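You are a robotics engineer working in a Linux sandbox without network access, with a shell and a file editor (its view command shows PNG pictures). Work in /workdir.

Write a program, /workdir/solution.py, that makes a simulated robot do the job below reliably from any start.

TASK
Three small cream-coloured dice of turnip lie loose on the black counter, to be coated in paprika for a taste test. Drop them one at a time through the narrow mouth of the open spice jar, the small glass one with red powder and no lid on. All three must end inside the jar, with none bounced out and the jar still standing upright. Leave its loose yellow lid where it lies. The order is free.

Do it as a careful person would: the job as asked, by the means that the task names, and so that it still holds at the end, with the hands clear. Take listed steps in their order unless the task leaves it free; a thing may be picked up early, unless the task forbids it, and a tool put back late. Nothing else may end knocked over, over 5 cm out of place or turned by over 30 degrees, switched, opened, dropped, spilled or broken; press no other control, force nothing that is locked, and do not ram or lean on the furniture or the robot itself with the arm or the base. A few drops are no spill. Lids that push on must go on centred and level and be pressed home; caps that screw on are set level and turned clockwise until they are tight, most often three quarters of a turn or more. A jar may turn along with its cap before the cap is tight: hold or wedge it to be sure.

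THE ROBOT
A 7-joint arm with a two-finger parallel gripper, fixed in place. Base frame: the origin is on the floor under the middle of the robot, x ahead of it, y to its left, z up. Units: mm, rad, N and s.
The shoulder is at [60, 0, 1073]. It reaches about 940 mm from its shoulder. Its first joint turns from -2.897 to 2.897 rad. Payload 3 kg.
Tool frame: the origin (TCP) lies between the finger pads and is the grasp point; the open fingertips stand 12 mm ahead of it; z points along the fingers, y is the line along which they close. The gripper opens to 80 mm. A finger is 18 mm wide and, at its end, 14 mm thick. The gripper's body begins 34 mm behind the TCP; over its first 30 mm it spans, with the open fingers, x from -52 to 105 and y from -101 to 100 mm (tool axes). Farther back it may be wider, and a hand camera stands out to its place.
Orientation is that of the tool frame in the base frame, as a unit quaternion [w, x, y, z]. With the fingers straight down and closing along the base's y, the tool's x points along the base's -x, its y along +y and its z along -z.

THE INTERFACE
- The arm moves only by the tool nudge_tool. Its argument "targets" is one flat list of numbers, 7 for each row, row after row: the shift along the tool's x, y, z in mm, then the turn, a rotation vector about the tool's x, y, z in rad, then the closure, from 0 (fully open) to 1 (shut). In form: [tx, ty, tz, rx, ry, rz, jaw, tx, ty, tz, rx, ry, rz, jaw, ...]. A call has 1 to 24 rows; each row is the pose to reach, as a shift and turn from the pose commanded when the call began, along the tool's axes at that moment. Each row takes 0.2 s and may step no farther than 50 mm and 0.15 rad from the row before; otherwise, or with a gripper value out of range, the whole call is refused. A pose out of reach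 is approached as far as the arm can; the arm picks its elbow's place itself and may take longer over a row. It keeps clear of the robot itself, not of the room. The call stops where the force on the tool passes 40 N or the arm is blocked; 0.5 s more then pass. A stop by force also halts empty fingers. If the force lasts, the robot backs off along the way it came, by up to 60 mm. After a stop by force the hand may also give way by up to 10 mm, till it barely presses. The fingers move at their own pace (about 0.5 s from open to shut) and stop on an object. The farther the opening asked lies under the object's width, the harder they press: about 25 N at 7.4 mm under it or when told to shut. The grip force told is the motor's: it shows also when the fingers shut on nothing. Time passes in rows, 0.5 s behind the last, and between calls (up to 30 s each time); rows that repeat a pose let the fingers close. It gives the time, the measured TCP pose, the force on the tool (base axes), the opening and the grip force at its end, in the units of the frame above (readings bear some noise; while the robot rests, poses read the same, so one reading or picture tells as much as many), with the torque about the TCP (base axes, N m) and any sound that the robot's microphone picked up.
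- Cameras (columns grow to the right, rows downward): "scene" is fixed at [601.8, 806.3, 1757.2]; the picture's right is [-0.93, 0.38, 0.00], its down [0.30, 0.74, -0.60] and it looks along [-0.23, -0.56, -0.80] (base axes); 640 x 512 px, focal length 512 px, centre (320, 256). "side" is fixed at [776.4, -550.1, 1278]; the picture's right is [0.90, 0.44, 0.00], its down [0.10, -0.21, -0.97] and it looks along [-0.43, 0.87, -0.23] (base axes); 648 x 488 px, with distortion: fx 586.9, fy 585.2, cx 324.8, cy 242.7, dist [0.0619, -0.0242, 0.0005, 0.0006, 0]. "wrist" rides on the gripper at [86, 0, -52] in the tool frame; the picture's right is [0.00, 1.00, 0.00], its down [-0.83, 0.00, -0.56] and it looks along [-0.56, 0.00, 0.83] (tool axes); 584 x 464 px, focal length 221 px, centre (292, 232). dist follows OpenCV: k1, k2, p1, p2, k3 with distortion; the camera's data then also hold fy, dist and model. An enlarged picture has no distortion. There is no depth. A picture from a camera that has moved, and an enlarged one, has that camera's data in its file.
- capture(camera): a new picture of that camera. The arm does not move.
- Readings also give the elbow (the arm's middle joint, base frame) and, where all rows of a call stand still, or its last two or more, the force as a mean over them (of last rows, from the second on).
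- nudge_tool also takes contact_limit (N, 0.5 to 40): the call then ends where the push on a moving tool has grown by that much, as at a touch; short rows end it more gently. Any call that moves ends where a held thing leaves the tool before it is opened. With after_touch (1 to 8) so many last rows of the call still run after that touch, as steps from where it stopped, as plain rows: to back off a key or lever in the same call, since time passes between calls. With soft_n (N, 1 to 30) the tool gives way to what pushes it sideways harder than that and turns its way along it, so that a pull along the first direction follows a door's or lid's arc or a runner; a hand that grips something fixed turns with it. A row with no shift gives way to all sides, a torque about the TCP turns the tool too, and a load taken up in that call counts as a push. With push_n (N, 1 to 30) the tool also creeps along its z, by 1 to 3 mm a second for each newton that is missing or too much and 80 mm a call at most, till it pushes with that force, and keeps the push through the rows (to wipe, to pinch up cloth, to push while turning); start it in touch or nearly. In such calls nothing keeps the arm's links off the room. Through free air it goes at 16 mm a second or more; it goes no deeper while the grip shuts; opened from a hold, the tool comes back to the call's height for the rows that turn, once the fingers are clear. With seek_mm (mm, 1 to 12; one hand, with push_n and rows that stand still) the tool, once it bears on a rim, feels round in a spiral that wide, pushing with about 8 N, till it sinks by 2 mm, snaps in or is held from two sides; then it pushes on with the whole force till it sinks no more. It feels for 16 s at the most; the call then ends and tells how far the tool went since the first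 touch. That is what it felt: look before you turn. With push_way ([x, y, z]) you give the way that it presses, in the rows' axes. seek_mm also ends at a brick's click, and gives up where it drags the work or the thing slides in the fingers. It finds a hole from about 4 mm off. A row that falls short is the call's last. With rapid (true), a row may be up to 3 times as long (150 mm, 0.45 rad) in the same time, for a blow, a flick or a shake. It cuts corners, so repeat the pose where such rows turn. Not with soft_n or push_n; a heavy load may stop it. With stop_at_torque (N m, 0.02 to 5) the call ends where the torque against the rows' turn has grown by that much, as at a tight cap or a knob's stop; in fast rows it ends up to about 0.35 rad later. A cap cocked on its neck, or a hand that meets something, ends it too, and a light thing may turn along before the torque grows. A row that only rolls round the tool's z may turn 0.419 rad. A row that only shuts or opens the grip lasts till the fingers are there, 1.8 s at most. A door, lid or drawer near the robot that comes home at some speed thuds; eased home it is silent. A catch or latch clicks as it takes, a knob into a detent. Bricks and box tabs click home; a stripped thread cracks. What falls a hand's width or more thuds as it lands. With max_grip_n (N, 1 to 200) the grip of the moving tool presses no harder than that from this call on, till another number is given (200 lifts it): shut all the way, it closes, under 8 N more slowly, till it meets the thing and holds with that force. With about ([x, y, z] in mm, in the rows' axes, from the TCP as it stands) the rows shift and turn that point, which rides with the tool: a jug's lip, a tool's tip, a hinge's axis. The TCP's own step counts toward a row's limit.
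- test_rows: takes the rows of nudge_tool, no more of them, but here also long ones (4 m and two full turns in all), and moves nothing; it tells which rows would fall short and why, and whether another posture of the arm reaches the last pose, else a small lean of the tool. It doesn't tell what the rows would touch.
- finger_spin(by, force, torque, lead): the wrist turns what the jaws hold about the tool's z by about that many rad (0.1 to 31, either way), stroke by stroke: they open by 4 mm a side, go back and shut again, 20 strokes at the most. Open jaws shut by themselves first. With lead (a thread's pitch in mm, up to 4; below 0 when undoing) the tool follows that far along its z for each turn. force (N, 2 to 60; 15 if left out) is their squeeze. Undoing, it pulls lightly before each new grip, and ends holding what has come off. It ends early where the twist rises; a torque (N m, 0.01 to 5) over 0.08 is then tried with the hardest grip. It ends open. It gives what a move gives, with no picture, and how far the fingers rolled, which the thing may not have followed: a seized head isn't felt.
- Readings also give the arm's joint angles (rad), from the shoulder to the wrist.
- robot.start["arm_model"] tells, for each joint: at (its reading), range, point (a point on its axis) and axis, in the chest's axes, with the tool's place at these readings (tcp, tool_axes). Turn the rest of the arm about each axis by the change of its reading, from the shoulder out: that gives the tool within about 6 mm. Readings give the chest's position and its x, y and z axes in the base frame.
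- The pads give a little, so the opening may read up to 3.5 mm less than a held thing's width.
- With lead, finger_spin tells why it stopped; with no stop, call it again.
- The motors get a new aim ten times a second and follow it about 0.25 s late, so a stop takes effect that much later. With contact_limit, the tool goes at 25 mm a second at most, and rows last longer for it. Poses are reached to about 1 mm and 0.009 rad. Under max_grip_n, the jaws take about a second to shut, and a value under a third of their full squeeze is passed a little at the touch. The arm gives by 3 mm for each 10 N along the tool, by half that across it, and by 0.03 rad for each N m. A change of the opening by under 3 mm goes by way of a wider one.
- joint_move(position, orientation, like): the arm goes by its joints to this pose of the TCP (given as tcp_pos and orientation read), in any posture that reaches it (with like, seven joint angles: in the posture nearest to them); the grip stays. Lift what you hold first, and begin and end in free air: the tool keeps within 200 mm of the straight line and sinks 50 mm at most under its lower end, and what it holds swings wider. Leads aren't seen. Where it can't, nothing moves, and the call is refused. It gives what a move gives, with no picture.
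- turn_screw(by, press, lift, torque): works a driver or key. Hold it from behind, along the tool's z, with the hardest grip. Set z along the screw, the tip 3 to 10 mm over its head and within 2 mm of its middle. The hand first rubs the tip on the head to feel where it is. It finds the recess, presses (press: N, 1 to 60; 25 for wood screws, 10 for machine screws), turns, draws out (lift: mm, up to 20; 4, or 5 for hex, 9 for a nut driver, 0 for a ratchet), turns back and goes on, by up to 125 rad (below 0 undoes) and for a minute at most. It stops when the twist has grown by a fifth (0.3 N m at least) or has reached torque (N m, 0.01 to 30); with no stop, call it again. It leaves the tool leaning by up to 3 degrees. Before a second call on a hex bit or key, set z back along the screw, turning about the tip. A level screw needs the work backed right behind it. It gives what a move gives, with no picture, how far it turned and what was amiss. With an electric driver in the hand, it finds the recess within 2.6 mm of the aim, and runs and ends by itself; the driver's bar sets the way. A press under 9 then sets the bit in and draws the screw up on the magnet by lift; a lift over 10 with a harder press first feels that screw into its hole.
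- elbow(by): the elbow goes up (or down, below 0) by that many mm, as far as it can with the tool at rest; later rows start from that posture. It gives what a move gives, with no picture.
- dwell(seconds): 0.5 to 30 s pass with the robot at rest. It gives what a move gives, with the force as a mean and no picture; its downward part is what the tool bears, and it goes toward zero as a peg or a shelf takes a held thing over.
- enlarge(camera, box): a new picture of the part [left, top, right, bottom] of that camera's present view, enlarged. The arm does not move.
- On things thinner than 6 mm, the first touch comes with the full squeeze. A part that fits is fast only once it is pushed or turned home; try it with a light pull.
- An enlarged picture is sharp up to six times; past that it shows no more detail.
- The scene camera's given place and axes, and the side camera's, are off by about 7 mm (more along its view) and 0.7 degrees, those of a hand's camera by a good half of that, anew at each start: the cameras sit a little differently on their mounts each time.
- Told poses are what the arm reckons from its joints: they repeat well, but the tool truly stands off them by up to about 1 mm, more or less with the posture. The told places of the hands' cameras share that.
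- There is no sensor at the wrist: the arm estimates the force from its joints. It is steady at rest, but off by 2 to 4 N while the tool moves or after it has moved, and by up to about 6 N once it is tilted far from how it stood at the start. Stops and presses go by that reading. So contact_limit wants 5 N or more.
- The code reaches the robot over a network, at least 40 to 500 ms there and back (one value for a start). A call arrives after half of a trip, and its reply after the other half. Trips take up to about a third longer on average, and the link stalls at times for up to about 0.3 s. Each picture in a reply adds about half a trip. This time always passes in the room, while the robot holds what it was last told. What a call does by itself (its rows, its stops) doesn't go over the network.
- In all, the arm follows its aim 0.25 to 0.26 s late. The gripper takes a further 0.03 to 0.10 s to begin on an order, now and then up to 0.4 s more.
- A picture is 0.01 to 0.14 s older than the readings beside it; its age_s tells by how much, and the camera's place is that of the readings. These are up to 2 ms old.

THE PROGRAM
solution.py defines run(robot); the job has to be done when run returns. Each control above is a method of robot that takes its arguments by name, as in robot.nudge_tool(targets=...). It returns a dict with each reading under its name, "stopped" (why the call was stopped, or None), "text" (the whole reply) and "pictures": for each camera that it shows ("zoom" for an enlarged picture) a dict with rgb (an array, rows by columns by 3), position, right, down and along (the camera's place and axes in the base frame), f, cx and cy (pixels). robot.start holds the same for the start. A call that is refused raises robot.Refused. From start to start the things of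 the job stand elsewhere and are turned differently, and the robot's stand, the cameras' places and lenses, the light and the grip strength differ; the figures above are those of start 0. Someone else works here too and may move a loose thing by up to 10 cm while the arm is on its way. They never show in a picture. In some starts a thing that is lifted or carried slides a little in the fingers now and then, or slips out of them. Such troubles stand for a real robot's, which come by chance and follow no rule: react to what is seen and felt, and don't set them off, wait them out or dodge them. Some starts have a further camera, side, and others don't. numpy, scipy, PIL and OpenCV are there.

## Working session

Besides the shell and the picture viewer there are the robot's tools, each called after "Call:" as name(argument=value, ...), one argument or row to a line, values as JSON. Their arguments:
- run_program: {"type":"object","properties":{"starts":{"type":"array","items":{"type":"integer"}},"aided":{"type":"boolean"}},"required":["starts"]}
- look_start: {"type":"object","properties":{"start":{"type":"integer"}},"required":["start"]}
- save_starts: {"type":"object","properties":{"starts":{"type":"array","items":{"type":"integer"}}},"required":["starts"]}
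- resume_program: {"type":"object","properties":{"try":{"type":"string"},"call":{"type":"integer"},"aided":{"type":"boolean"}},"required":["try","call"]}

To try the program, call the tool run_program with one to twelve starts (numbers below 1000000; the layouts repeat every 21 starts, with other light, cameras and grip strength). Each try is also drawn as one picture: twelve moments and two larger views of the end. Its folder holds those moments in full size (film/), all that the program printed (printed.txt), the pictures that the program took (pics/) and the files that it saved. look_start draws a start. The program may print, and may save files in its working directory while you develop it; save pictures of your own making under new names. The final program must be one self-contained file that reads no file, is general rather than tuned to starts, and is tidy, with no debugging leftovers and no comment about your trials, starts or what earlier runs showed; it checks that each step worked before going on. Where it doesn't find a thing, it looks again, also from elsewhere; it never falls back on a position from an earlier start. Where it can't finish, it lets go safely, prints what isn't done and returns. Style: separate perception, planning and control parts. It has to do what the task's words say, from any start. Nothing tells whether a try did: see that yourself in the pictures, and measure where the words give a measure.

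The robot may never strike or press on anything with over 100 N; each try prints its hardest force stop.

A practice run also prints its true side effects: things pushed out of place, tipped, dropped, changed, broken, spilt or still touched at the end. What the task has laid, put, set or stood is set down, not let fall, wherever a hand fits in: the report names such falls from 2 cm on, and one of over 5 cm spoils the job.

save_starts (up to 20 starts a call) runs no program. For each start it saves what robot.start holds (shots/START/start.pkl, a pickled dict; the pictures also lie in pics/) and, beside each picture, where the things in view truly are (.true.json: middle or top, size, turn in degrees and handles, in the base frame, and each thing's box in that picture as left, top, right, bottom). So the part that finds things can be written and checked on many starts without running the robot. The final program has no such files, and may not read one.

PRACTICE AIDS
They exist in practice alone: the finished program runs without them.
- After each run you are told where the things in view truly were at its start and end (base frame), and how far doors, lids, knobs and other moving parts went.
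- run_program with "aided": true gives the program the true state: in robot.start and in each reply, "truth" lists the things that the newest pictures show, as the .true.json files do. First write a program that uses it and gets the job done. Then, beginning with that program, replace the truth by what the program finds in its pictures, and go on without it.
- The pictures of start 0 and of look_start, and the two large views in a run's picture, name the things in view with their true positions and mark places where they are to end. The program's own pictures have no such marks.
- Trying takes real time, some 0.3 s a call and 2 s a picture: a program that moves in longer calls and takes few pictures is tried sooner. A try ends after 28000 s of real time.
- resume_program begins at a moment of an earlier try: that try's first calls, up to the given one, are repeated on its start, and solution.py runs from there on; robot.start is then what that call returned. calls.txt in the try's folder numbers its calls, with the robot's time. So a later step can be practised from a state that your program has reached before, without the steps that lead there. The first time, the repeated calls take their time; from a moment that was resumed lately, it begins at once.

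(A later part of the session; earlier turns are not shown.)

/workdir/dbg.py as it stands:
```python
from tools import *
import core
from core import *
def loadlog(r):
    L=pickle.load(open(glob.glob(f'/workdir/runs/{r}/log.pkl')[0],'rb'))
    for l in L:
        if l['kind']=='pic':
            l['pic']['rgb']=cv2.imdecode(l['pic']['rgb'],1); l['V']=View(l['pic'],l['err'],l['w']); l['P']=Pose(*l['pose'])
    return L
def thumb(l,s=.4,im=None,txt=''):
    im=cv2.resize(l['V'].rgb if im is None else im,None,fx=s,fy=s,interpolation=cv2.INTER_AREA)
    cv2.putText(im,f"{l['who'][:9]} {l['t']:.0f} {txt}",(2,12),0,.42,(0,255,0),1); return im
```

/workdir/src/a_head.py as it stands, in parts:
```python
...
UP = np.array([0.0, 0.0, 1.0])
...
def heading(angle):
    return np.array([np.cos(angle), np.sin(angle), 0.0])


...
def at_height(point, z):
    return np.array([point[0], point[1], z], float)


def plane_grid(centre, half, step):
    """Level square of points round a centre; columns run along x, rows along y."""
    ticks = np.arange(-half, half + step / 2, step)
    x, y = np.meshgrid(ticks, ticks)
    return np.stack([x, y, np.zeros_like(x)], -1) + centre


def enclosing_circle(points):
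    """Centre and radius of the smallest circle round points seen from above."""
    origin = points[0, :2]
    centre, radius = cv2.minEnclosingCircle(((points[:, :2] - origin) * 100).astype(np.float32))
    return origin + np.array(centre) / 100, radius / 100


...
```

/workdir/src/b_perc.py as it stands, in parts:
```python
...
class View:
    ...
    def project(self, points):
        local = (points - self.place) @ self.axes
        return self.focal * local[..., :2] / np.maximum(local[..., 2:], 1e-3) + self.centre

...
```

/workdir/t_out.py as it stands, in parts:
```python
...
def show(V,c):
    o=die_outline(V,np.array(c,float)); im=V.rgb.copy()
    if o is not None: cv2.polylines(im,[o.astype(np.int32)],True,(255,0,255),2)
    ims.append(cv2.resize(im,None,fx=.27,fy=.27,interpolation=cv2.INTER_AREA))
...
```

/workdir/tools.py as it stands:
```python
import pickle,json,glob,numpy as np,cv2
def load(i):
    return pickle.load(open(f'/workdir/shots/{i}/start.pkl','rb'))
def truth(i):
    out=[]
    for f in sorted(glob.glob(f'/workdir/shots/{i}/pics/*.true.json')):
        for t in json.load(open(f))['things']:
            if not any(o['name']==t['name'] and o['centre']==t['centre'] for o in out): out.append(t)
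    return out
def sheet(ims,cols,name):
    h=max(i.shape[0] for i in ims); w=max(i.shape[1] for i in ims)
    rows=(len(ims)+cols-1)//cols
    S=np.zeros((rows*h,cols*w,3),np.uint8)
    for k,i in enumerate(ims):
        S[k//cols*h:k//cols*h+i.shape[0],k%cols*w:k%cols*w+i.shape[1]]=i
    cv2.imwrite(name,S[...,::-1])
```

Call:
run_program(
  starts=[42,43,44,50,52,53],
)

```text
start 42: the program ran to its end; ended at 416 s after 347 calls; force stops 0; side effects: none; picture: runs/012_start42/film.png
truly, at the start (base frame, mm): turnip chunk middle [643.0, 538.0, 918.0], turned -46.0 degrees; paprika jar middle [555.0, 206.0, 960.0], turned 19.0 degrees; turnip chunk middle [434.0, 578.0, 917.0], turned -77.0 degrees; turnip chunk middle [554.0, 6.0, 918.0], turned -170.0 degrees; lid middle [580.0, 100.0, 919.0], turned -90.0 degrees; lamb piece middle [776.0, -74.0, 952.0], turned -88.0 degrees; lamb piece middle [755.0, -49.0, 932.0], turned -120.0 degrees; lamb piece middle [754.0, -101.0, 933.0], turned -60.0 degrees
truly, at the end (base frame, mm): turnip chunk middle [560.0, 209.0, 947.0], turned -48.0 degrees; paprika jar middle [555.0, 206.0, 960.0], turned 18.0 degrees; turnip chunk middle [554.0, 207.0, 935.0], turned -77.0 degrees; turnip chunk middle [553.0, 208.0, 922.0], turned -140.0 degrees
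truly, parts that move: top utensil unit drawer slides from 0 (shut) to 475 (open) mm: 0 at the start, 0 to 0 on the way, 0 at the end; front right knob turns from 0 (shut) to 240 (open) degrees: 0 at the start, 0 to 0 on the way, 0 at the end; back right knob turns from 0 (shut) to 240 (open) degrees: 0 at the start, 0 to 0 on the way, 0 at the end; oven temperature dial turns from 0 (shut) to 260 (open) degrees: 0 at the start, 0 to 0 on the way, 0 at the end; warming knob turns from 0 (shut) to 240 (open) degrees: 0 at the start, 0 to 0 on the way, 0 at the end; second utensil unit drawer slides from 0 (shut) to 475 (open) mm: 0 at the start, 0 to 0 on the way, 0 at the end
  cal [ 0.6 -2.8 -3.7] [-0.57  0.24 -0.17] 909.71
  survey t 26.1 jar [555. 205.] [[555.0, 5.0], [641.0, 536.0], [433.0, 578.0]]
  carve 4 ([555.4, 6.6], 26.2)
  carve 5 ([555.4, 6.6], 26.2)
  grip w 18.9 F 7.4 roll 41 lean 0 tip 8.1 t 57.8
  shift [-0.11  0.8  -0.16] match 0.96 w 18.9
  shift [ 0. -0.  0.] match 0.99 w 18.9
  settle [-0.01  0.18  0.66] t 66.5
  settle [-0.22 -0.28 -1.18] t 69.1
  shift [0.12 0.2  0.16] match 0.75 w 18.9
  grip w 19.2 F 7.6 roll 41 lean 0 tip 101.5 t 81.0
setback: a die had lodged in the mouth
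  survey t 100.5 jar [554. 206.] [[540.0, 354.0], [641.0, 536.0], [433.0, 578.0]]
  carve 4 ([538.7, 355.2], 26.3)
  carve 5 ([538.7, 355.2], 26.3)
  grip w 18.9 F 4.9 roll 45 lean 0 tip 8.0 t 132.4
  shift [-0.12  0.1  -0.16] match 0.98 w 18.9
  shift [ 0. -0.  0.] match 0.95 w 18.9
  settle [-0.05  0.05 -0.39] t 139.2
  settle [-0.28 -0.11 -0.17] t 140.2
  shift [ 0. -0.  0.] match 0.9 w 18.9
setback: the die fell beside the jar
  survey t 152.2 jar [555. 206.] [[641.0, 536.0], [433.0, 578.0]]
  carve 4 ([642.7, 537.4], 24.5)
setback: the die is not between the fingers
  survey t 194.6 jar [555. 206.] [[641.0, 536.0], [433.0, 578.0]]
  carve 4 ([433.6, 580.0], 24.4)
  carve 5 ([433.5, 579.9], 24.2)
  grip w 15.3 F 4.4 roll 77 lean 0 tip 5.9 t 238.8
  shift [-0.3 -0.1 -0.4] match 1.0 w 15.3
  shift [ 0.06 -0.    0.08] match 0.88 w 15.3
  settle [-0.23  0.1  -0.23] t 250.2
  settle [-0.09  0.24  0.04] t 251.2
  shift [ 0. -0.  0.] match 0.9 w 15.3
1 of 3 dice are in the jar
  survey t 265.1 jar [554. 206.] [[641.0, 536.0]]
  carve 4 ([643.3, 537.4], 24.2)
  carve 5 ([643.3, 537.4], 24.2)
  grip w 17.1 F 7.8 roll 129 lean 10 tip 6.3 t 305.3
  shift [0.06 0.6  0.08] match 0.88 w 17.1
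  shift [ 1.05 -0.1   1.46] match 0.81 w 16.8
setback: the die has shifted in the fingers
  survey t 337.1 jar [554. 206.] [[492.0, 341.0]]
  carve 4 ([493.9, 340.9], 24.4)
  carve 5 ([493.9, 340.9], 24.4)
  grip w 17.1 F 6.2 roll -55 lean 0 tip 8.5 t 370.7
  shift [-0.  -0.4  0. ] match 0.91 w 17.1
  shift [ 0. -0.  0.] match 0.88 w 17.1
  settle [-0.17  0.06 -0.71] t 378.5
  settle [-0.07  0.34 -0.37] t 379.5
  shift [ 0.   0.1 -0. ] match 0.82 w 17.1
2 of 3 dice are in the jar
  survey t 393.2 jar [555. 206.] []
  survey t 412.5 jar [555. 206.] []
not done: 2 of 3 dice were dropped in

start 43: the program ran to its end; ended at 452 s after 293 calls; force stops 0; side effects: none; picture: runs/012_start43/film.png
truly, at the start (base frame, mm): turnip chunk middle [167.0, 750.0, 918.0], turned -33.0 degrees; paprika jar middle [240.0, 614.0, 960.0], turned -19.0 degrees; turnip chunk middle [200.0, 690.0, 917.0], turned -80.0 degrees; turnip chunk middle [307.0, 581.0, 918.0], turned 71.0 degrees
truly, at the end (base frame, mm): turnip chunk middle [236.0, 621.0, 934.0], turned 59.0 degrees; paprika jar middle [240.0, 614.0, 960.0], turned -19.0 degrees; turnip chunk middle [244.0, 604.0, 940.0], turned -28.0 degrees; turnip chunk middle [238.0, 609.0, 922.0], turned 154.0 degrees; lid middle [445.0, 516.0, 919.0], turned -45.0 degrees; lamb piece middle [711.0, 498.0, 933.0], turned -15.0 degrees; lamb piece middle [707.0, 532.0, 952.0], turned -43.0 degrees; lamb piece middle [675.0, 534.0, 932.0], turned -75.0 degrees; lamb piece middle [758.0, 537.0, 951.0], turned 86.0 degrees; lamb piece middle [762.0, 512.0, 931.0], turned 47.0 degrees; lamb piece middle [725.0, 547.0, 932.0], turned 73.0 degrees; lamb piece middle [719.0, 581.0, 958.0], turned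 -164.0 degrees; side plate middle [725.0, 548.0, 920.0], turned -45.0 degrees; lamb piece middle [686.0, 585.0, 930.0], turned -135.0 degrees
truly, parts that move: top utensil unit drawer slides from 0 (shut) to 475 (open) mm: 0 at the start, 0 to 0 on the way, 0 at the end; front right knob turns from 0 (shut) to 240 (open) degrees: 0 at the start, 0 to 0 on the way, 0 at the end; oven temperature dial turns from 0 (shut) to 260 (open) degrees: 0 at the start, 0 to 0 on the way, 0 at the end; second utensil unit drawer slides from 0 (shut) to 475 (open) mm: 0 at the start, 0 to 0 on the way, 0 at the end; back right knob turns from 0 (shut) to 240 (open) degrees: 0 at the start, 0 to 0 on the way, 0 at the end
  cal [ 0.7 -1.3  4.5] [-0.34  0.07 -0.09] 910.03
  survey t 34.5 jar [240. 615.] [[306.0, 579.0], [166.0, 748.0], [199.0, 690.0]]
  carve 4 ([305.9, 578.8], 26.5)
  carve 5 ([305.9, 578.8], 26.5)
  grip w 18.6 F 7.7 roll 37 lean -10 tip 8.5 t 73.6
  shift [ 0.06 -0.3   0.08] match 0.98 w 18.6
  shift [0.18 0.9  0.24] match 0.71 w 18.6
setback: the die has shifted in the fingers
  survey t 106.8 jar [240. 614.] [[329.0, 495.0], [165.0, 748.0], [199.0, 690.0]]
  carve 4 ([329.6, 494.4], 26.5)
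  carve 5 ([329.6, 494.4], 26.5)
  grip w 18.6 F 6.9 roll 37 lean 0 tip 8.1 t 150.2
  shift [ 0.12 -0.2   0.16] match 0.95 w 18.6
  shift [ 0.   0.2 -0. ] match 0.9 w 18.6
  settle [-0.12  0.09 -0.63] t 161.8
  settle [-0.12  0.09 -0.26] t 163.0
  shift [ 0.   0.1 -0. ] match 0.93 w 18.6
setback: the die fell beside the jar
  survey t 180.0 jar [240. 614.] [[166.0, 748.0], [199.0, 690.0]]
  carve 4 ([166.1, 749.4], 24.5)
  carve 5 ([166.1, 749.4], 24.5)
  grip w 17.9 F 7.7 roll -19 lean 0 tip 8.3 t 224.0
  shift [-0.12 -0.3  -0.16] match 0.94 w 17.9
  shift [ 0.   0.2 -0. ] match 0.92 w 17.9
  settle [ 0.14 -0.13  0.03] t 237.4
  settle [-0.42  0.08  0.03] t 238.6
  shift [ 0.06 -0.1   0.08] match 0.91 w 17.9
1 of 3 dice are in the jar
  survey t 257.2 jar [240. 614.] [[199.0, 690.0]]
  carve 4 ([199.0, 691.9], 24.2)
  carve 5 ([199.0, 691.8], 24.1)
  grip w 15.2 F 6.5 roll 53 lean 30 tip 3.8 t 306.9
  shift [ 0.16 -0.6   0.25] match 0.92 w 15.2
  shift [-0.49  0.1  -0.75] match 0.76 w 15.2
setback: the die has shifted in the fingers
  survey t 343.8 jar [240. 614.] [[329.0, 492.0]]
  carve 4 ([329.6, 494.1], 24.4)
  carve 5 ([329.5, 494.0], 24.4)
  grip w 14.8 F 7.5 roll 53 lean 0 tip 5.9 t 385.7
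  shift [ 0.   0.2 -0. ] match 1.0 w 14.8
  shift [ 0. -0.  0.] match 0.98 w 14.8
  settle [ 0.12 -0.25  0.13] t 399.6
  settle [-0.1  -0.27 -0.16] t 400.9
  shift [ 0. -0.  0.] match 0.99 w 14.8
2 of 3 dice are in the jar
  survey t 419.6 jar [240. 614.] []
  survey t 447.7 jar [240. 614.] []
not done: 2 of 3 dice were dropped in

start 44: the program ran to its end; ended at 242 s after 205 calls; force stops 0; side effects: none; picture: runs/012_start44/film.png
truly, at the start (base frame, mm): turnip chunk middle [202.0, 554.0, 918.0], turned 125.0 degrees; paprika jar middle [289.0, 585.0, 960.0], turned 50.0 degrees; turnip chunk middle [67.0, 712.0, 917.0], turned 151.0 degrees; turnip chunk middle [366.0, 588.0, 918.0], turned 90.0 degrees; lid middle [481.0, 481.0, 919.0], turned -45.0 degrees
truly, at the end (base frame, mm): turnip chunk middle [289.0, 586.0, 922.0], turned 128.0 degrees; paprika jar middle [289.0, 585.0, 960.0], turned 50.0 degrees; turnip chunk middle [289.0, 594.0, 936.0], turned 141.0 degrees; turnip chunk middle [289.0, 583.0, 949.0], turned 127.0 degrees; lid middle [481.0, 481.0, 919.0], turned -45.0 degrees; lamb piece middle [746.0, 462.0, 933.0], turned -15.0 degrees; lamb piece middle [742.0, 496.0, 952.0], turned -43.0 degrees; lamb piece middle [710.0, 499.0, 932.0], turned -75.0 degrees; lamb piece middle [794.0, 502.0, 951.0], turned 86.0 degrees; lamb piece middle [760.0, 511.0, 932.0], turned 73.0 degrees; lamb piece middle [798.0, 476.0, 931.0], turned 47.0 degrees; lamb piece middle [755.0, 545.0, 958.0], turned -164.0 degrees; side plate middle [760.0, 513.0, 920.0], turned -45.0 degrees; lamb piece middle [721.0, 550.0, 930.0], turned -135.0 degrees
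truly, parts that move: top utensil unit drawer slides from 0 (shut) to 475 (open) mm: 0 at the start, 0 to 0 on the way, 0 at the end; front right knob turns from 0 (shut) to 240 (open) degrees: 0 at the start, 0 to 0 on the way, 0 at the end; back right knob turns from 0 (shut) to 240 (open) degrees: 0 at the start, 0 to 0 on the way, 0 at the end; oven temperature dial turns from 0 (shut) to 260 (open) degrees: 0 at the start, 0 to 0 on the way, 0 at the end; warming knob turns from 0 (shut) to 240 (open) degrees: 0 at the start, 0 to 0 on the way, 0 at the end
  cal [ 0.2 -1.2  6.9] [ 0.5  -0.04 -0.32] 910.37
  survey t 28.6 jar [290. 590.] [[202.0, 553.0], [365.0, 586.0], [67.0, 710.0]]
  carve 4 ([202.2, 555.2], 24.4)
  carve 5 ([202.2, 555.2], 24.4)
  grip w 17.2 F 6.2 roll 85 lean 0 tip 6.2 t 65.6
  shift [-0.23  0.3  -0.33] match 0.98 w 17.2
  shift [ 0. -0.  0.] match 0.98 w 17.2
  settle [ 0.13 -0.01 -0.13] t 73.4
  settle [ 0.09 -0.42 -0.1 ] t 74.4
  shift [ 0. -0.  0.] match 0.96 w 17.2
setback: the die fell beside the jar
  survey t 88.8 jar [289. 585.] [[67.0, 710.0], [364.0, 586.0]]
  carve 4 ([67.8, 711.4], 24.4)
  carve 5 ([67.8, 711.4], 24.4)
  grip w 15.2 F 6.0 roll 93 lean 0 tip 5.8 t 125.0
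  shift [-0.11  0.   -0.16] match 0.82 w 15.2
  shift [0.  0.5 0. ] match 0.68 w 15.2
  settle [-0.06  0.03 -0.49] t 133.7
  settle [ 0.25 -0.26 -0.11] t 134.8
  shift [0.06 0.6  0.08] match 0.75 w 15.2
1 of 3 dice are in the jar
  survey t 150.5 jar [289. 585.] [[364.0, 586.0]]
  carve 4 ([365.4, 585.7], 26.2)
  carve 5 ([365.4, 585.7], 26.2)
  grip w 18.9 F 6.5 roll 61 lean -20 tip 7.5 t 190.3
  shift [-0.12  0.   -0.16] match 0.92 w 18.9
  shift [0.  0.1 0. ] match 0.92 w 18.9
  settle [ 0.18 -0.23  0.2 ] t 202.1
  settle [0.07 0.12 0.22] t 203.1
  shift [0.06 0.1  0.08] match 0.95 w 18.9
2 of 3 dice are in the jar
  survey t 217.7 jar [289. 585.] []
  survey t 239.0 jar [289. 585.] []
not done: 2 of 3 dice were dropped in

start 50: the program ran to its end; ended at 312 s after 248 calls; force stops 0; side effects: none; picture: runs/012_start50/film.png
truly, at the start (base frame, mm): turnip chunk middle [142.0, 656.0, 918.0], turned -162.0 degrees; paprika jar middle [191.0, 603.0, 960.0], turned -49.0 degrees; turnip chunk middle [90.0, 589.0, 917.0], turned -122.0 degrees; turnip chunk middle [308.0, 397.0, 918.0], turned -55.0 degrees
truly, at the end (base frame, mm): turnip chunk middle [194.0, 608.0, 950.0], turned -112.0 degrees; paprika jar middle [191.0, 603.0, 960.0], turned -49.0 degrees; turnip chunk middle [189.0, 596.0, 921.0], turned -119.0 degrees; turnip chunk middle [195.0, 597.0, 935.0], turned -122.0 degrees; lid middle [375.0, 516.0, 919.0], turned -45.0 degrees
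truly, parts that move: top utensil unit drawer slides from 0 (shut) to 475 (open) mm: 0 at the start, 0 to 0 on the way, 0 at the end; front right knob turns from 0 (shut) to 240 (open) degrees: 0 at the start, 0 to 0 on the way, 0 at the end; oven temperature dial turns from 0 (shut) to 260 (open) degrees: 0 at the start, 0 to 0 on the way, 0 at the end; back right knob turns from 0 (shut) to 240 (open) degrees: 0 at the start, 0 to 0 on the way, 0 at the end; second utensil unit drawer slides from 0 (shut) to 475 (open) mm: 0 at the start, 0 to 0 on the way, 0 at the end; warming knob turns from 0 (shut) to 240 (open) degrees: 0 at the start, 0 to 0 on the way, 0 at the end
  cal [-3.8  0.4  2.8] [0.18 0.12 0.21] 910.07
  survey t 29.2 jar [190. 605.] [[93.0, 588.0], [311.0, 397.0], [144.0, 655.0]]
  carve 4 ([92.4, 590.0], 24.0)
  carve 5 ([92.4, 589.9], 23.9)
  grip w 18.2 F 5.9 roll -99 lean 0 tip 3.9 t 69.6
  shift [-0.06  0.1  -0.08] match 0.95 w 18.2
  shift [ 0. -0.  0.] match 0.97 w 18.2
  settle [ 0.22 -0.    0.46] t 79.8
  settle [ 0.24  0.09 -0.9 ] t 80.8
  shift [ 0. -0.  0.] match 0.97 w 18.2
1 of 3 dice are in the jar
  survey t 96.6 jar [192. 602.] [[310.0, 398.0], [144.0, 655.0]]
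  carve 4 ([307.8, 397.6], 25.9)
  carve 5 ([307.8, 397.6], 25.9)
  grip w 18.8 F 5.8 roll 97 lean 0 tip 8.0 t 133.0
  shift [-0.06 -0.1  -0.08] match 0.86 w 18.8
  shift [-0.12 -0.6  -0.16] match 0.79 w 18.6
  settle [ 0.1  -0.   -0.28] t 146.1
  settle [ 0.06 -0.09 -1.03] t 147.2
  shift [ 0.36 -0.5   0.48] match 0.58 w 18.6
  grip w 18.8 F 6.4 roll 73 lean 0 tip 101.9 t 159.9
setback: a die had lodged in the mouth
  survey t 181.3 jar [192. 602.] [[76.0, 693.0], [144.0, 655.0]]
  carve 4 ([74.4, 693.6], 26.6)
  carve 5 ([74.3, 693.7], 26.6)
  grip w 18.8 F 5.1 roll 77 lean 0 tip 7.9 t 217.7
  shift [-0.06 -0.1  -0.08] match 0.85 w 18.8
  shift [ 0. -0.  0.] match 0.77 w 18.8
  settle [-0.05  0.05  0.8 ] t 225.4
  settle [-0.32 -0.18 -0.3 ] t 226.5
  shift [ 0. -0.  0.] match 0.72 w 18.8
2 of 3 dice are in the jar
  survey t 241.4 jar [192. 603.] [[144.0, 655.0]]
  carve 4 ([143.2, 656.4], 23.8)
  carve 5 ([143.2, 656.4], 23.8)
  grip w 19.6 F 6.1 roll 9 lean 10 tip 5.6 t 279.2
  shift [-0.18 -1.1  -0.24] match 0.96 w 19.6
  shift [0.06 0.1  0.08] match 0.96 w 19.6
  settle [-0.44  0.03 -0.02] t 293.3
  settle [ 0.48 -0.04  0.05] t 294.3
  shift [0.06 0.1  0.08] match 0.95 w 19.6
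3 of 3 dice are in the jar
  survey t 309.5 jar [192. 603.] []
done: all three dice are in the jar

start 52: the program ran to its end; ended at 860 s after 564 calls; force stops 0; side effects: none; picture: runs/012_start52/film.png
truly, at the start (base frame, mm): turnip chunk middle [79.0, 909.0, 918.0], turned -29.0 degrees; paprika jar middle [228.0, 589.0, 960.0], turned -122.0 degrees; turnip chunk middle [31.0, 778.0, 917.0], turned 161.0 degrees; turnip chunk middle [314.0, 757.0, 918.0], turned 67.0 degrees; lid middle [410.0, 552.0, 919.0], turned -45.0 degrees
truly, at the end (base frame, mm): turnip chunk middle [226.0, 585.0, 934.0], turned -13.0 degrees; paprika jar middle [228.0, 589.0, 960.0], turned -122.0 degrees; turnip chunk middle [226.0, 591.0, 921.0], turned 139.0 degrees; turnip chunk middle [314.0, 757.0, 918.0], turned 67.0 degrees; onion slice middle [435.0, 939.0, 937.0], turned -113.0 degrees; lid middle [410.0, 552.0, 919.0], turned -45.0 degrees; onion slice middle [453.0, 937.0, 937.0], turned -103.0 degrees; onion slice middle [451.0, 940.0, 921.0], turned -104.0 degrees; onion slice middle [434.0, 962.0, 933.0], turned -123.0 degrees; onion slice middle [476.0, 930.0, 938.0], turned -83.0 degrees; onion slice middle [417.0, 978.0, 943.0], turned -174.0 degrees; onion slice middle [481.0, 931.0, 931.0], turned -86.0 degrees; onion slice middle [442.0, 967.0, 928.0], turned -140.0 degrees; onion slice middle [415.0, 983.0, 933.0], turned -153.0 degrees; onion slice middle [412.0, 1004.0, 945.0], turned 156.0 degrees; onion slice middle [504.0, 949.0, 941.0], turned -41.0 degrees
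truly, parts that move: top utensil unit drawer slides from 0 (shut) to 475 (open) mm: 0 at the start, 0 to 0 on the way, 0 at the end; front right knob turns from 0 (shut) to 240 (open) degrees: 0 at the start, 0 to 0 on the way, 0 at the end; back right knob turns from 0 (shut) to 240 (open) degrees: 0 at the start, 0 to 0 on the way, 0 at the end; oven temperature dial turns from 0 (shut) to 260 (open) degrees: 0 at the start, 0 to 0 on the way, 0 at the end; warming knob turns from 0 (shut) to 240 (open) degrees: 0 at the start, 0 to 0 on the way, 0 at the end
, [78.0, 906.0], [312.0, 754.0]]
  carve 4 ([33.0, 777.9], 24.7)
  carve 5 ([33.0, 777.9], 24.7)
  grip w 14.8 F 7.1 roll -79 lean 0 tip 7.8 t 124.6
  shift [-0.06  0.5  -0.08] match 0.9 w 14.8
  shift [-0.  -0.1 -0. ] match 0.9 w 14.8
  settle [-0.24 -0.16 -0.3 ] t 142.1
  settle [-0.23 -0.06  0.27] t 145.2
  shift [-0.  -0.2 -0. ] match 0.88 w 15.0
setback: the die fell beside the jar
  survey t 161.1 jar [228. 589.] [[312.0, 754.0], [78.0, 906.0]]
  carve 3 ([78.9, 908.2], 24.0)
  carve 4 ([78.9, 908.2], 24.0)
  grip w 18.1 F 7.1 roll 157 lean 49 tip 5.8 t 203.8
  shift [-0.06 -0.4  -0.08] match 0.96 w 18.1
  shift [ 0.06 -0.    0.08] match 0.95 w 18.1
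  settle [-0.52  0.16  0.19] t 221.8
  settle [-0.31 -0.41  0.39] t 223.0
  shift [ 0.06 -0.    0.08] match 0.98 w 18.1
1 of 3 dice are in the jar
  survey t 245.4 jar [228. 589.] [[312.0, 754.0]]
  carve 4 ([312.7, 754.9], 26.4)
setback: the die is not between the fingers
  survey t 295.6 jar [228. 589.] [[312.0, 754.0]]
  carve 4 ([312.8, 754.8], 26.3)
setback: the die is not between the fingers
  survey t 343.1 jar [228. 589.] [[312.0, 754.0]]
  carve 4 ([313.0, 755.0], 26.4)
setback: the die is not between the fingers
  survey t 392.3 jar [228. 589.] [[312.0, 754.0]]
  carve 4 ([312.7, 754.8], 26.3)
setback: the die is not between the fingers
  survey t 440.5 jar [228. 589.] [[312.0, 754.0]]
  carve 4 ([312.8, 754.9], 26.4)
setback: the die is not between the fingers
  survey t 488.3 jar [228. 589.] [[312.0, 754.0]]
  carve 4 ([312.7, 754.8], 26.3)
setback: the die is not between the fingers
  survey t 535.9 jar [228. 589.] [[312.0, 754.0]]
  carve 4 ([312.9, 755.1], 26.4)
setback: the die is not between the fingers
  survey t 583.8 jar [228. 589.] [[312.0, 754.0]]
  carve 4 ([312.8, 754.9], 26.3)
setback: the die is not between the fingers
  survey t 631.5 jar [228. 589.] [[312.0, 754.0]]
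  carve 4 ([312.8, 754.8], 26.3)
setback: the die is not between the fingers
  survey t 679.4 jar [228. 589.] [[312.0, 754.0]]
  carve 4 ([312.8, 754.8], 26.4)
setback: the die is not between the fingers
  survey t 726.9 jar [228. 589.] [[312.0, 754.0]]
  carve 4 ([312.9, 755.0], 26.2)
setback: the die is not between the fingers
  survey t 774.6 jar [228. 589.] [[311.0, 754.0]]
  carve 4 ([313.0, 754.9], 26.3)
setback: the die is not between the fingers
  survey t 822.4 jar [228. 589.] [[312.0, 754.0]]
  carve 4 ([312.8, 754.9], 26.3)
setback: the die is not between the fingers
not done: 1 of 3 dice were dropped in

start 53: the program ran to its end; ended at 418 s after 275 calls; force stops 0; side effects: none; picture: runs/012_start53/film.png
truly, at the start (base frame, mm): turnip chunk middle [15.0, 619.0, 918.0], turned 161.0 degrees; paprika jar middle [132.0, 511.0, 960.0], turned 138.0 degrees; turnip chunk middle [145.0, 709.0, 917.0], turned -120.0 degrees; turnip chunk middle [104.0, 563.0, 918.0], turned -123.0 degrees; lid middle [339.0, 481.0, 919.0], turned -45.0 degrees
truly, at the end (base frame, mm): turnip chunk middle [136.0, 509.0, 922.0], turned 109.0 degrees; paprika jar middle [131.0, 510.0, 960.0], turned 141.0 degrees; turnip chunk middle [123.0, 507.0, 929.0], turned -89.0 degrees; turnip chunk middle [133.0, 513.0, 943.0], turned -122.0 degrees
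truly, parts that move: top utensil unit drawer slides from 0 (shut) to 475 (open) mm: 0 at the start, 0 to 0 on the way, 0 at the end; front right knob turns from 0 (shut) to 240 (open) degrees: 0 at the start, 0 to 0 on the way, 0 at the end; second utensil unit drawer slides from 0 (shut) to 475 (open) mm: 0 at the start, 0 to 0 on the way, 0 at the end; back right knob turns from 0 (shut) to 240 (open) degrees: 0 at the start, 0 to 0 on the way, 0 at the end; oven temperature dial turns from 0 (shut) to 260 (open) degrees: 0 at the start, 0 to 0 on the way, 0 at the end
  cal [ 1.6 -1.5  0.6] [-0.09 -0.27 -0.35] 910.74
  survey t 36.7 jar [130. 515.] [[15.0, 619.0], [145.0, 710.0], [106.0, 565.0]]
  carve 4 ([14.6, 619.7], 24.8)
  carve 5 ([14.6, 619.7], 24.8)
  grip w 17.2 F 3.7 roll 101 lean 0 tip 8.2 t 82.7
  shift [-0.12  0.3  -0.16] match 0.92 w 17.2
  shift [-0.  -0.2 -0. ] match 0.91 w 17.2
  settle [ 0.05 -0.49  0.2 ] t 100.9
  settle [ 0.1  -0.27 -0.26] t 102.2
  shift [ 0.06 -0.    0.08] match 0.88 w 17.2
setback: the die fell beside the jar
  survey t 118.8 jar [132. 510.] [[145.0, 710.0], [106.0, 565.0]]
  carve 4 ([146.0, 710.7], 24.8)
  carve 5 ([145.8, 710.7], 24.5)
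  grip w 15.1 F 8.5 roll 9 lean 0 tip 7.9 t 166.9
  shift [ 0.06 -0.2   0.08] match 0.96 w 15.1
  shift [ 0. -0.  0.] match 0.92 w 15.1
  settle [-0.1  -0.27 -0.33] t 178.1
  settle [-0.14  0.12  0.04] t 179.4
  shift [-0.06  0.   -0.08] match 0.88 w 15.1
1 of 3 dice are in the jar
  survey t 198.3 jar [132. 511.] [[106.0, 565.0]]
  carve 4 ([105.1, 565.6], 26.3)
  carve 5 ([104.8, 565.6], 26.0)
  grip w 19.0 F 8.3 roll 1 lean 44 tip 7.8 t 245.5
  shift [ 0.05 -0.1   0.08] match 0.98 w 19.0
  shift [-0.05  0.1  -0.08] match 0.98 w 19.0
  settle [-0.09  0.05 -0.28] t 258.5
  settle [ 0.63 -0.18 -0.48] t 261.4
  shift [ 0.16 -0.1   0.25] match 0.74 w 19.0
  grip w 19.0 F 6.7 roll 6 lean 0 tip 102.9 t 278.1
setback: a die had lodged in the mouth
  survey t 303.2 jar [131. 511.] [[192.0, 644.0]]
  carve 4 ([191.4, 645.6], 26.7)
  carve 5 ([191.3, 645.6], 26.7)
  grip w 19.0 F 5.7 roll 5 lean 0 tip 8.4 t 352.1
  shift [0.06 0.5  0.08] match 0.92 w 19.0
  shift [-0.06  0.1  -0.08] match 0.88 w 18.7
  settle [-0.18  0.08  0.63] t 362.3
  settle [-0.21 -0.12 -1.05] t 363.6
  shift [0.41 0.19 0.57] match 0.71 w 19.0
2 of 3 dice are in the jar
  survey t 382.6 jar [131. 510.] []
  survey t 412.9 jar [131. 510.] []
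not done: 2 of 3 dice were dropped in
```

```bash
cd /workdir; cat > show.py <<'E'
from dbg import *
import sys
# usage: show.py scale cols run:t0-t1[:who,who] ...
ims=[]
for spec in sys.argv[3:]:
    p=spec.split(':'); L=loadlog(p[0]); t0,t1=map(float,p[1].split('-')); who=p[2].split(',') if len(p)>2 else None
    for k,l in enumerate(L):
        if l['kind']=='pic' and t0<=l['t']<=t1 and (who is None or any(l['who'].startswith(w) for w in who)):
            im=l['V'].rgb.copy()
            if k+1<len(L) and L[k+1]['kind']=='shift':
                for q in l['V'].project(L[k+1]['contour'])[::2]: cv2.circle(im,tuple(int(v) for v in q),2,(255,0,255),-1)
            ims.append(thumb(l,float(sys.argv[1]),im,p[0][-3:]))
print(len(ims)); sheet(ims[:30],int(sys.argv[2]),'pics/a.png')
E
python3 show.py .5 5 012_start52:270-295:pick 012_start42:160-190:pick 012_start42:57-76:pick,check,measure 012_start50:132-155:pick,check,measure 012_start53:245-272:pick,check,measure
```

```text
17
```

View /workdir/pics/a.png

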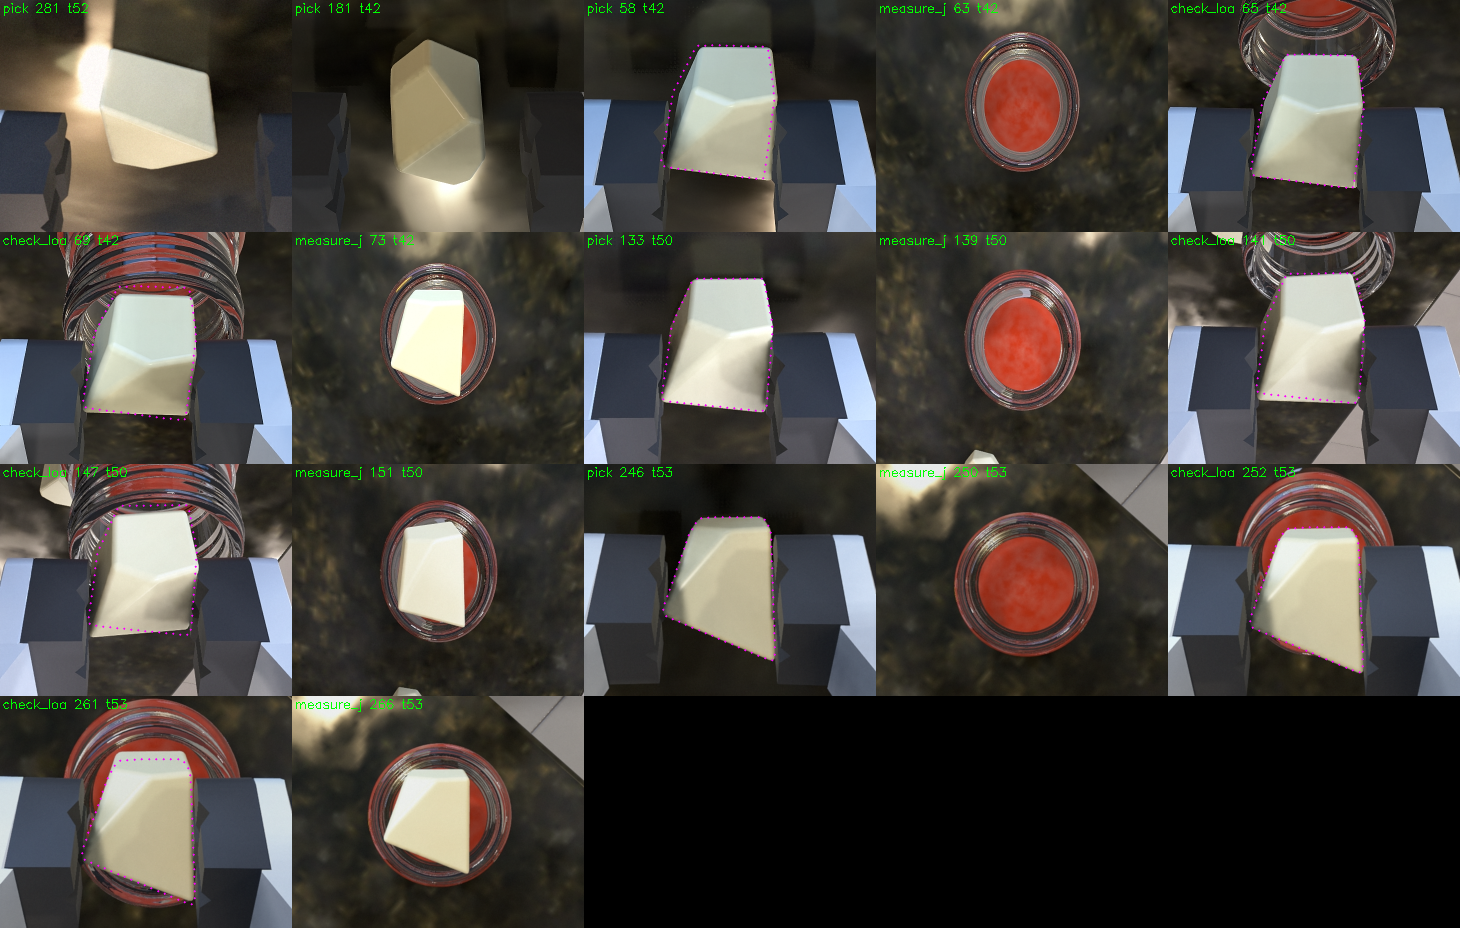

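```bash
cd /workdir; cat t_cyl.py | head -20; cat > t_shape.py <<'E'
from dbg import *
np.set_printoptions(precision=1,suppress=True,linewidth=200)
M=pickle.load(open('models.pkl','rb')); print(type(M), list(M.keys()) if isinstance(M,dict) else len(M))
E
python3 t_shape.py
```

```text
from dbg import *
def dia(P,d):
    a=np.cross(d,[.3,.1,.9]);a/=np.linalg.norm(a);b=np.cross(d,a); return 2*enclosing_circle(np.c_[P@a,P@b])[1]
M=pickle.load(open('models.pkl','rb'))
for P,cl in zip(M,(118,124,120)):
    print('az:  '+' '.join(f'{a:4d}' for a in range(0,360,15)),' closing',cl)
    for t in (0,10,20,30,45,60,75,90):
        print(f'{t:3d}: '+' '.join(f'{dia(P,np.sin(np.radians(t))*heading(np.radians(a))+np.cos(np.radians(t))*UP):4.1f}' for a in range(0,360,15)))
<class 'list'> 3
```

```bash
cd /workdir; python3 t_cyl.py | tail -9; cat > t_shape.py <<'E'
from dbg import *
np.set_printoptions(precision=1,suppress=True,linewidth=200)
M=pickle.load(open('models.pkl','rb')); ims=[]
for P in M:
    P=P-[0,0,P[:,2].min()]; c,R=enclosing_circle(P); P=P-[*c,0]; H=ConvexHull(P).equations
    im=np.full((460,460,3),255,np.uint8); cv2.circle(im,(230,230),int(13.5*16),(0,0,0),1); cv2.circle(im,(230,230),int(R*16),(150,150,150),1)
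    G=plane_grid(np.zeros(3),14.4,1/16)[:460,:460]
    for z,col in ((.5,(255,0,0)),(2,(255,140,0)),(5,(0,170,0)),(9,(0,170,200)),(12,(0,0,255)),(14.5,(200,0,200))):
        m=np.ones(G.shape[:2],bool)
        for h in H: m&=(G@h[:3]+z*h[2]+h[3])<0
        if m.any():
            cv2.drawContours(im,cv2.findContours(m.astype(np.uint8),0,1)[0],-1,col,1); cc,r=enclosing_circle(G[m]); print(z,round(2*r,1),cc,end=' | ')
    print(); ims.append(im)
sheet(ims,3,'pics/a.png')
E
python3 t_shape.py
```

```text
az:     0   15   30   45   60   75   90  105  120  135  150  165  180  195  210  225  240  255  270  285  300  315  330  345  closing 120
  0: 25.4 25.4 25.4 25.4 25.4 25.4 25.4 25.4 25.4 25.4 25.4 25.4 25.4 25.4 25.4 25.4 25.4 25.4 25.4 25.4 25.4 25.4 25.4 25.4
 10: 26.4 26.4 26.6 26.7 26.8 26.7 26.6 26.4 26.1 25.8 25.4 25.2 25.0 25.0 25.1 25.2 25.3 25.2 25.4 25.6 25.9 26.2 26.4 26.4
 20: 27.6 27.4 27.4 27.5 27.6 27.5 27.4 27.3 26.9 26.3 25.6 25.1 25.3 25.6 25.7 25.7 25.7 25.9 26.4 26.9 27.1 27.2 27.5 27.6
 30: 28.2 28.0 27.7 27.6 27.6 27.6 27.7 27.6 27.4 26.9 25.9 25.2 25.6 25.8 25.7 25.8 26.3 26.5 27.2 27.7 28.0 28.0 28.1 28.2
 45: 28.1 28.0 27.7 27.2 26.4 26.5 26.9 27.4 27.7 27.4 26.5 25.6 25.7 25.4 25.3 26.0 26.5 27.0 27.9 28.3 28.4 28.2 28.0 28.1
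 60: 27.5 26.9 27.2 27.4 26.8 25.6 25.6 26.1 27.3 27.7 27.1 25.9 25.4 25.2 25.2 25.4 25.9 27.1 27.7 27.7 27.5 27.1 27.2 27.8
 75: 26.5 24.9 26.1 27.1 27.3 26.4 24.5 24.9 26.2 27.5 27.5 26.2 25.2 25.2 24.9 24.8 26.6 27.3 27.0 26.2 25.6 26.1 27.5 27.5
 90: 25.2 24.9 24.5 26.2 27.2 27.2 25.9 24.4 25.1 27.0 27.7 27.0 25.2 24.9 24.5 26.2 27.2 27.2 25.9 24.4 25.1 27.0 27.7 27.0
0.5 23.0 [-0.2  0.6] | 2 23.2 [-0.2  0.4] | 5 23.2 [-0.3 -0.1] | 9 21.9 [-0.2 -0.7] | 12 20.3 [-0.8 -0.9] | 14.5 18.2 [-0.8 -0.4] | 
0.5 22.2 [ 0.1 -0.5] | 2 22.5 [ 0.  -0.3] | 5 22.5 [ 0.1 -0. ] | 9 22.3 [0.4 0.2] | 12 19.2 [ 1.7 -1. ] | 
0.5 23.7 [0.8 0.1] | 2 24.2 [0.4 0.3] | 5 24.6 [0.1 0.3] | 9 25.0 [-0.3  0.3] | 12 23.6 [-1.1 -0.3] | 14.5 19.4 [-2.3  1.1] | 
```

View /workdir/pics/a.png

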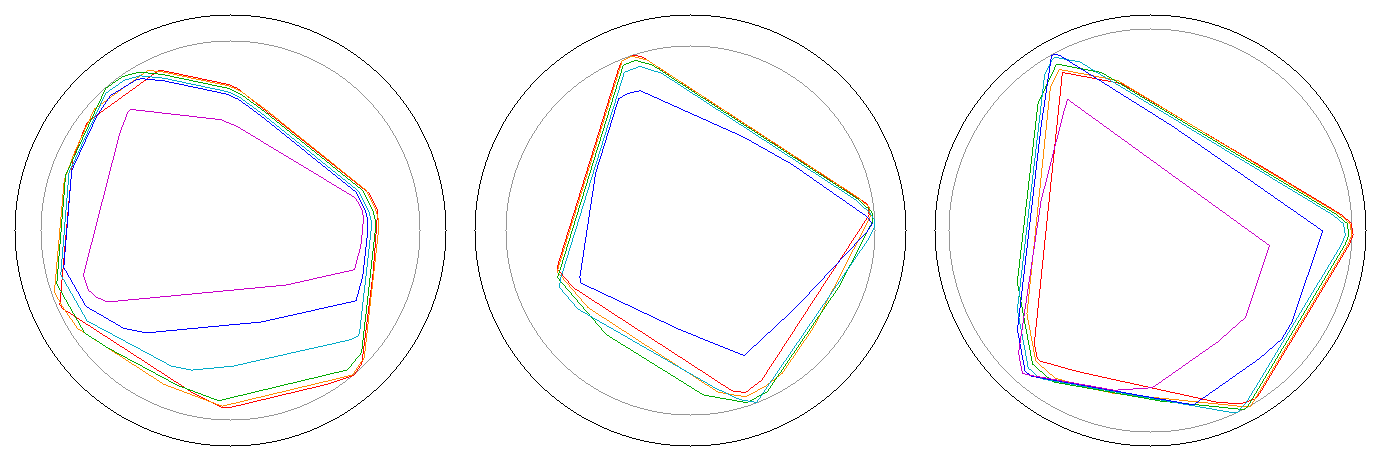

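```bash
cd /workdir; cat > t_shear.py <<'E'
from dbg import *
np.set_printoptions(precision=1,suppress=True,linewidth=200)
M=pickle.load(open('models.pkl','rb'))
def section(F,z0,z1,c):
    f=np.vstack([F,[0,0,-1,z0],[0,0,1,-z1]]); return HalfspaceIntersection(f,at_height(c,(z0+z1)/2)).intersections
def dia(P,d):
    a=np.cross(d,[.3,.1,.9]);a/=np.linalg.norm(a);b=np.cross(d,a); return 2*enclosing_circle(np.c_[P@a,P@b])[1]
A=np.radians(np.arange(0,360,2)); D=np.c_[np.cos(A),np.sin(A)]
import sys
for r in sorted(glob.glob('runs/012*')):
    L=loadlog(r[5:]); z=[l for l in L if l['kind']=='pic'][-1]['z']
    for l in L:
        if l['kind']=='die' and l['n']==5:
            P=l['corners']-at_height(l['centre'],z); h=(P[:,:2]@D.T).max(0); best=None
            for k,m in enumerate(M):
                c,_=enclosing_circle(m); g=((m[:,:2]-c)@D.T).max(0)
                for s in range(180):
                    e=np.roll(g,s)-h; X=np.c_[D,np.ones(180)]; x=np.linalg.lstsq(X,e,rcond=None)[0]; q=np.std(e-X@x)
                    if best is None or q<best[0]: best=(q,k,s,x)
            if best[1]!=2: continue
            R=Rotation.from_rotvec(-A[best[2]]*UP); out=[]
            for z0,z1 in ((0.01,.5),(0.01,1.5),(0.01,6),(10,13)):
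                c,rad=enclosing_circle(R.apply(section(l['faces'],z+z0,z+z1,l['centre'])-l['centre'])); out.append(f'{2*rad:.1f} {c}')
            Q=R.apply(P); ds=[(dia(Q,np.sin(.15)*heading(a)+np.cos(.15)*UP)) for a in np.radians(np.arange(0,360,45))]
            print(r[-2:],round(best[0],2),'true c',R.apply([*-best[3][:2],0])[:2],' | '.join(out),np.array(ds))
E
python3 t_shear.py
```

```text
42 0.16 true c [-0.   0.1] 24.7 [0.4 0.4] | 25.2 [0.5 0.3] | 25.7 [0.2 0.2] | 25.6 [-0.1 -0.3] [26.9 27.4 27.3 26.6 25.8 25.9 26.  26.7]
42 0.2 true c [-0.  0.] 24.7 [ 0.4 -0. ] | 25.5 [0.3 0.3] | 26.2 [-0.1  0.1] | 25.1 [-0.  -0.7] [26.9 27.4 27.3 26.7 26.3 26.3 26.3 26.6]
43 0.16 true c [ 0.1 -0. ] 24.2 [ 1. -0.] | 25.2 [0.5 0.1] | 26.0 [0.2 0.2] | 25.9 [-0.2 -0.3] [27.  27.5 27.4 26.8 26.  26.1 26.1 26.8]
43 0.21 true c [-0.2  0.1] 24.4 [0.3 0.2] | 25.6 [0.  0.4] | 26.2 [-0.2  0.3] | 25.7 [-0.6 -0.2] [27.1 27.6 27.5 26.9 26.2 26.3 26.2 26.5]
44 0.19 true c [-0.2  0.1] 24.8 [0.5 0.3] | 25.3 [0.6 0.2] | 25.7 [0.4 0. ] | 25.7 [-0.5 -0. ] [27.  27.6 27.5 26.7 25.9 26.1 26.1 26.5]
50 0.17 true c [-0.5  0.4] 24.4 [0.2 0.5] | 25.0 [0.4 0.3] | 25.5 [0.2 0.1] | 25.4 [-0.4 -0. ] [26.8 27.1 26.9 26.2 25.6 25.7 26.  26.6]
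50 0.26 true c [ 0.3 -0.2] 25.2 [0.8 0.1] | 25.6 [0.7 0.1] | 26.2 [ 0.5 -0. ] | 25.6 [ 0.  -0.6] [27.2 27.6 27.5 26.9 25.9 26.  26.  26.4]
53 0.15 true c [0.  0.1] 23.9 [0.3 0.6] | 24.7 [0.6 0.2] | 25.5 [0.3 0.1] | 25.9 [-0.2  0.1] [26.7 27.2 27.  26.3 25.8 26.  25.9 26.4]
53 0.16 true c [ 0.1 -0.1] 23.5 [ 0.2 -0.2] | 24.9 [ 0.4 -0.1] | 26.3 [0.1 0.2] | 26.2 [-0.3 -0.1] [27.1 27.6 27.5 26.9 26.2 26.2 26.2 26.7]
```

```bash
cd /workdir; python3 show.py .5 6 012_start42:298-320:pick,check 012_start43:66-88:pick,check 012_start43:300-325:pick,check 012_start44:118-135:pick,check
```

```text
12
```

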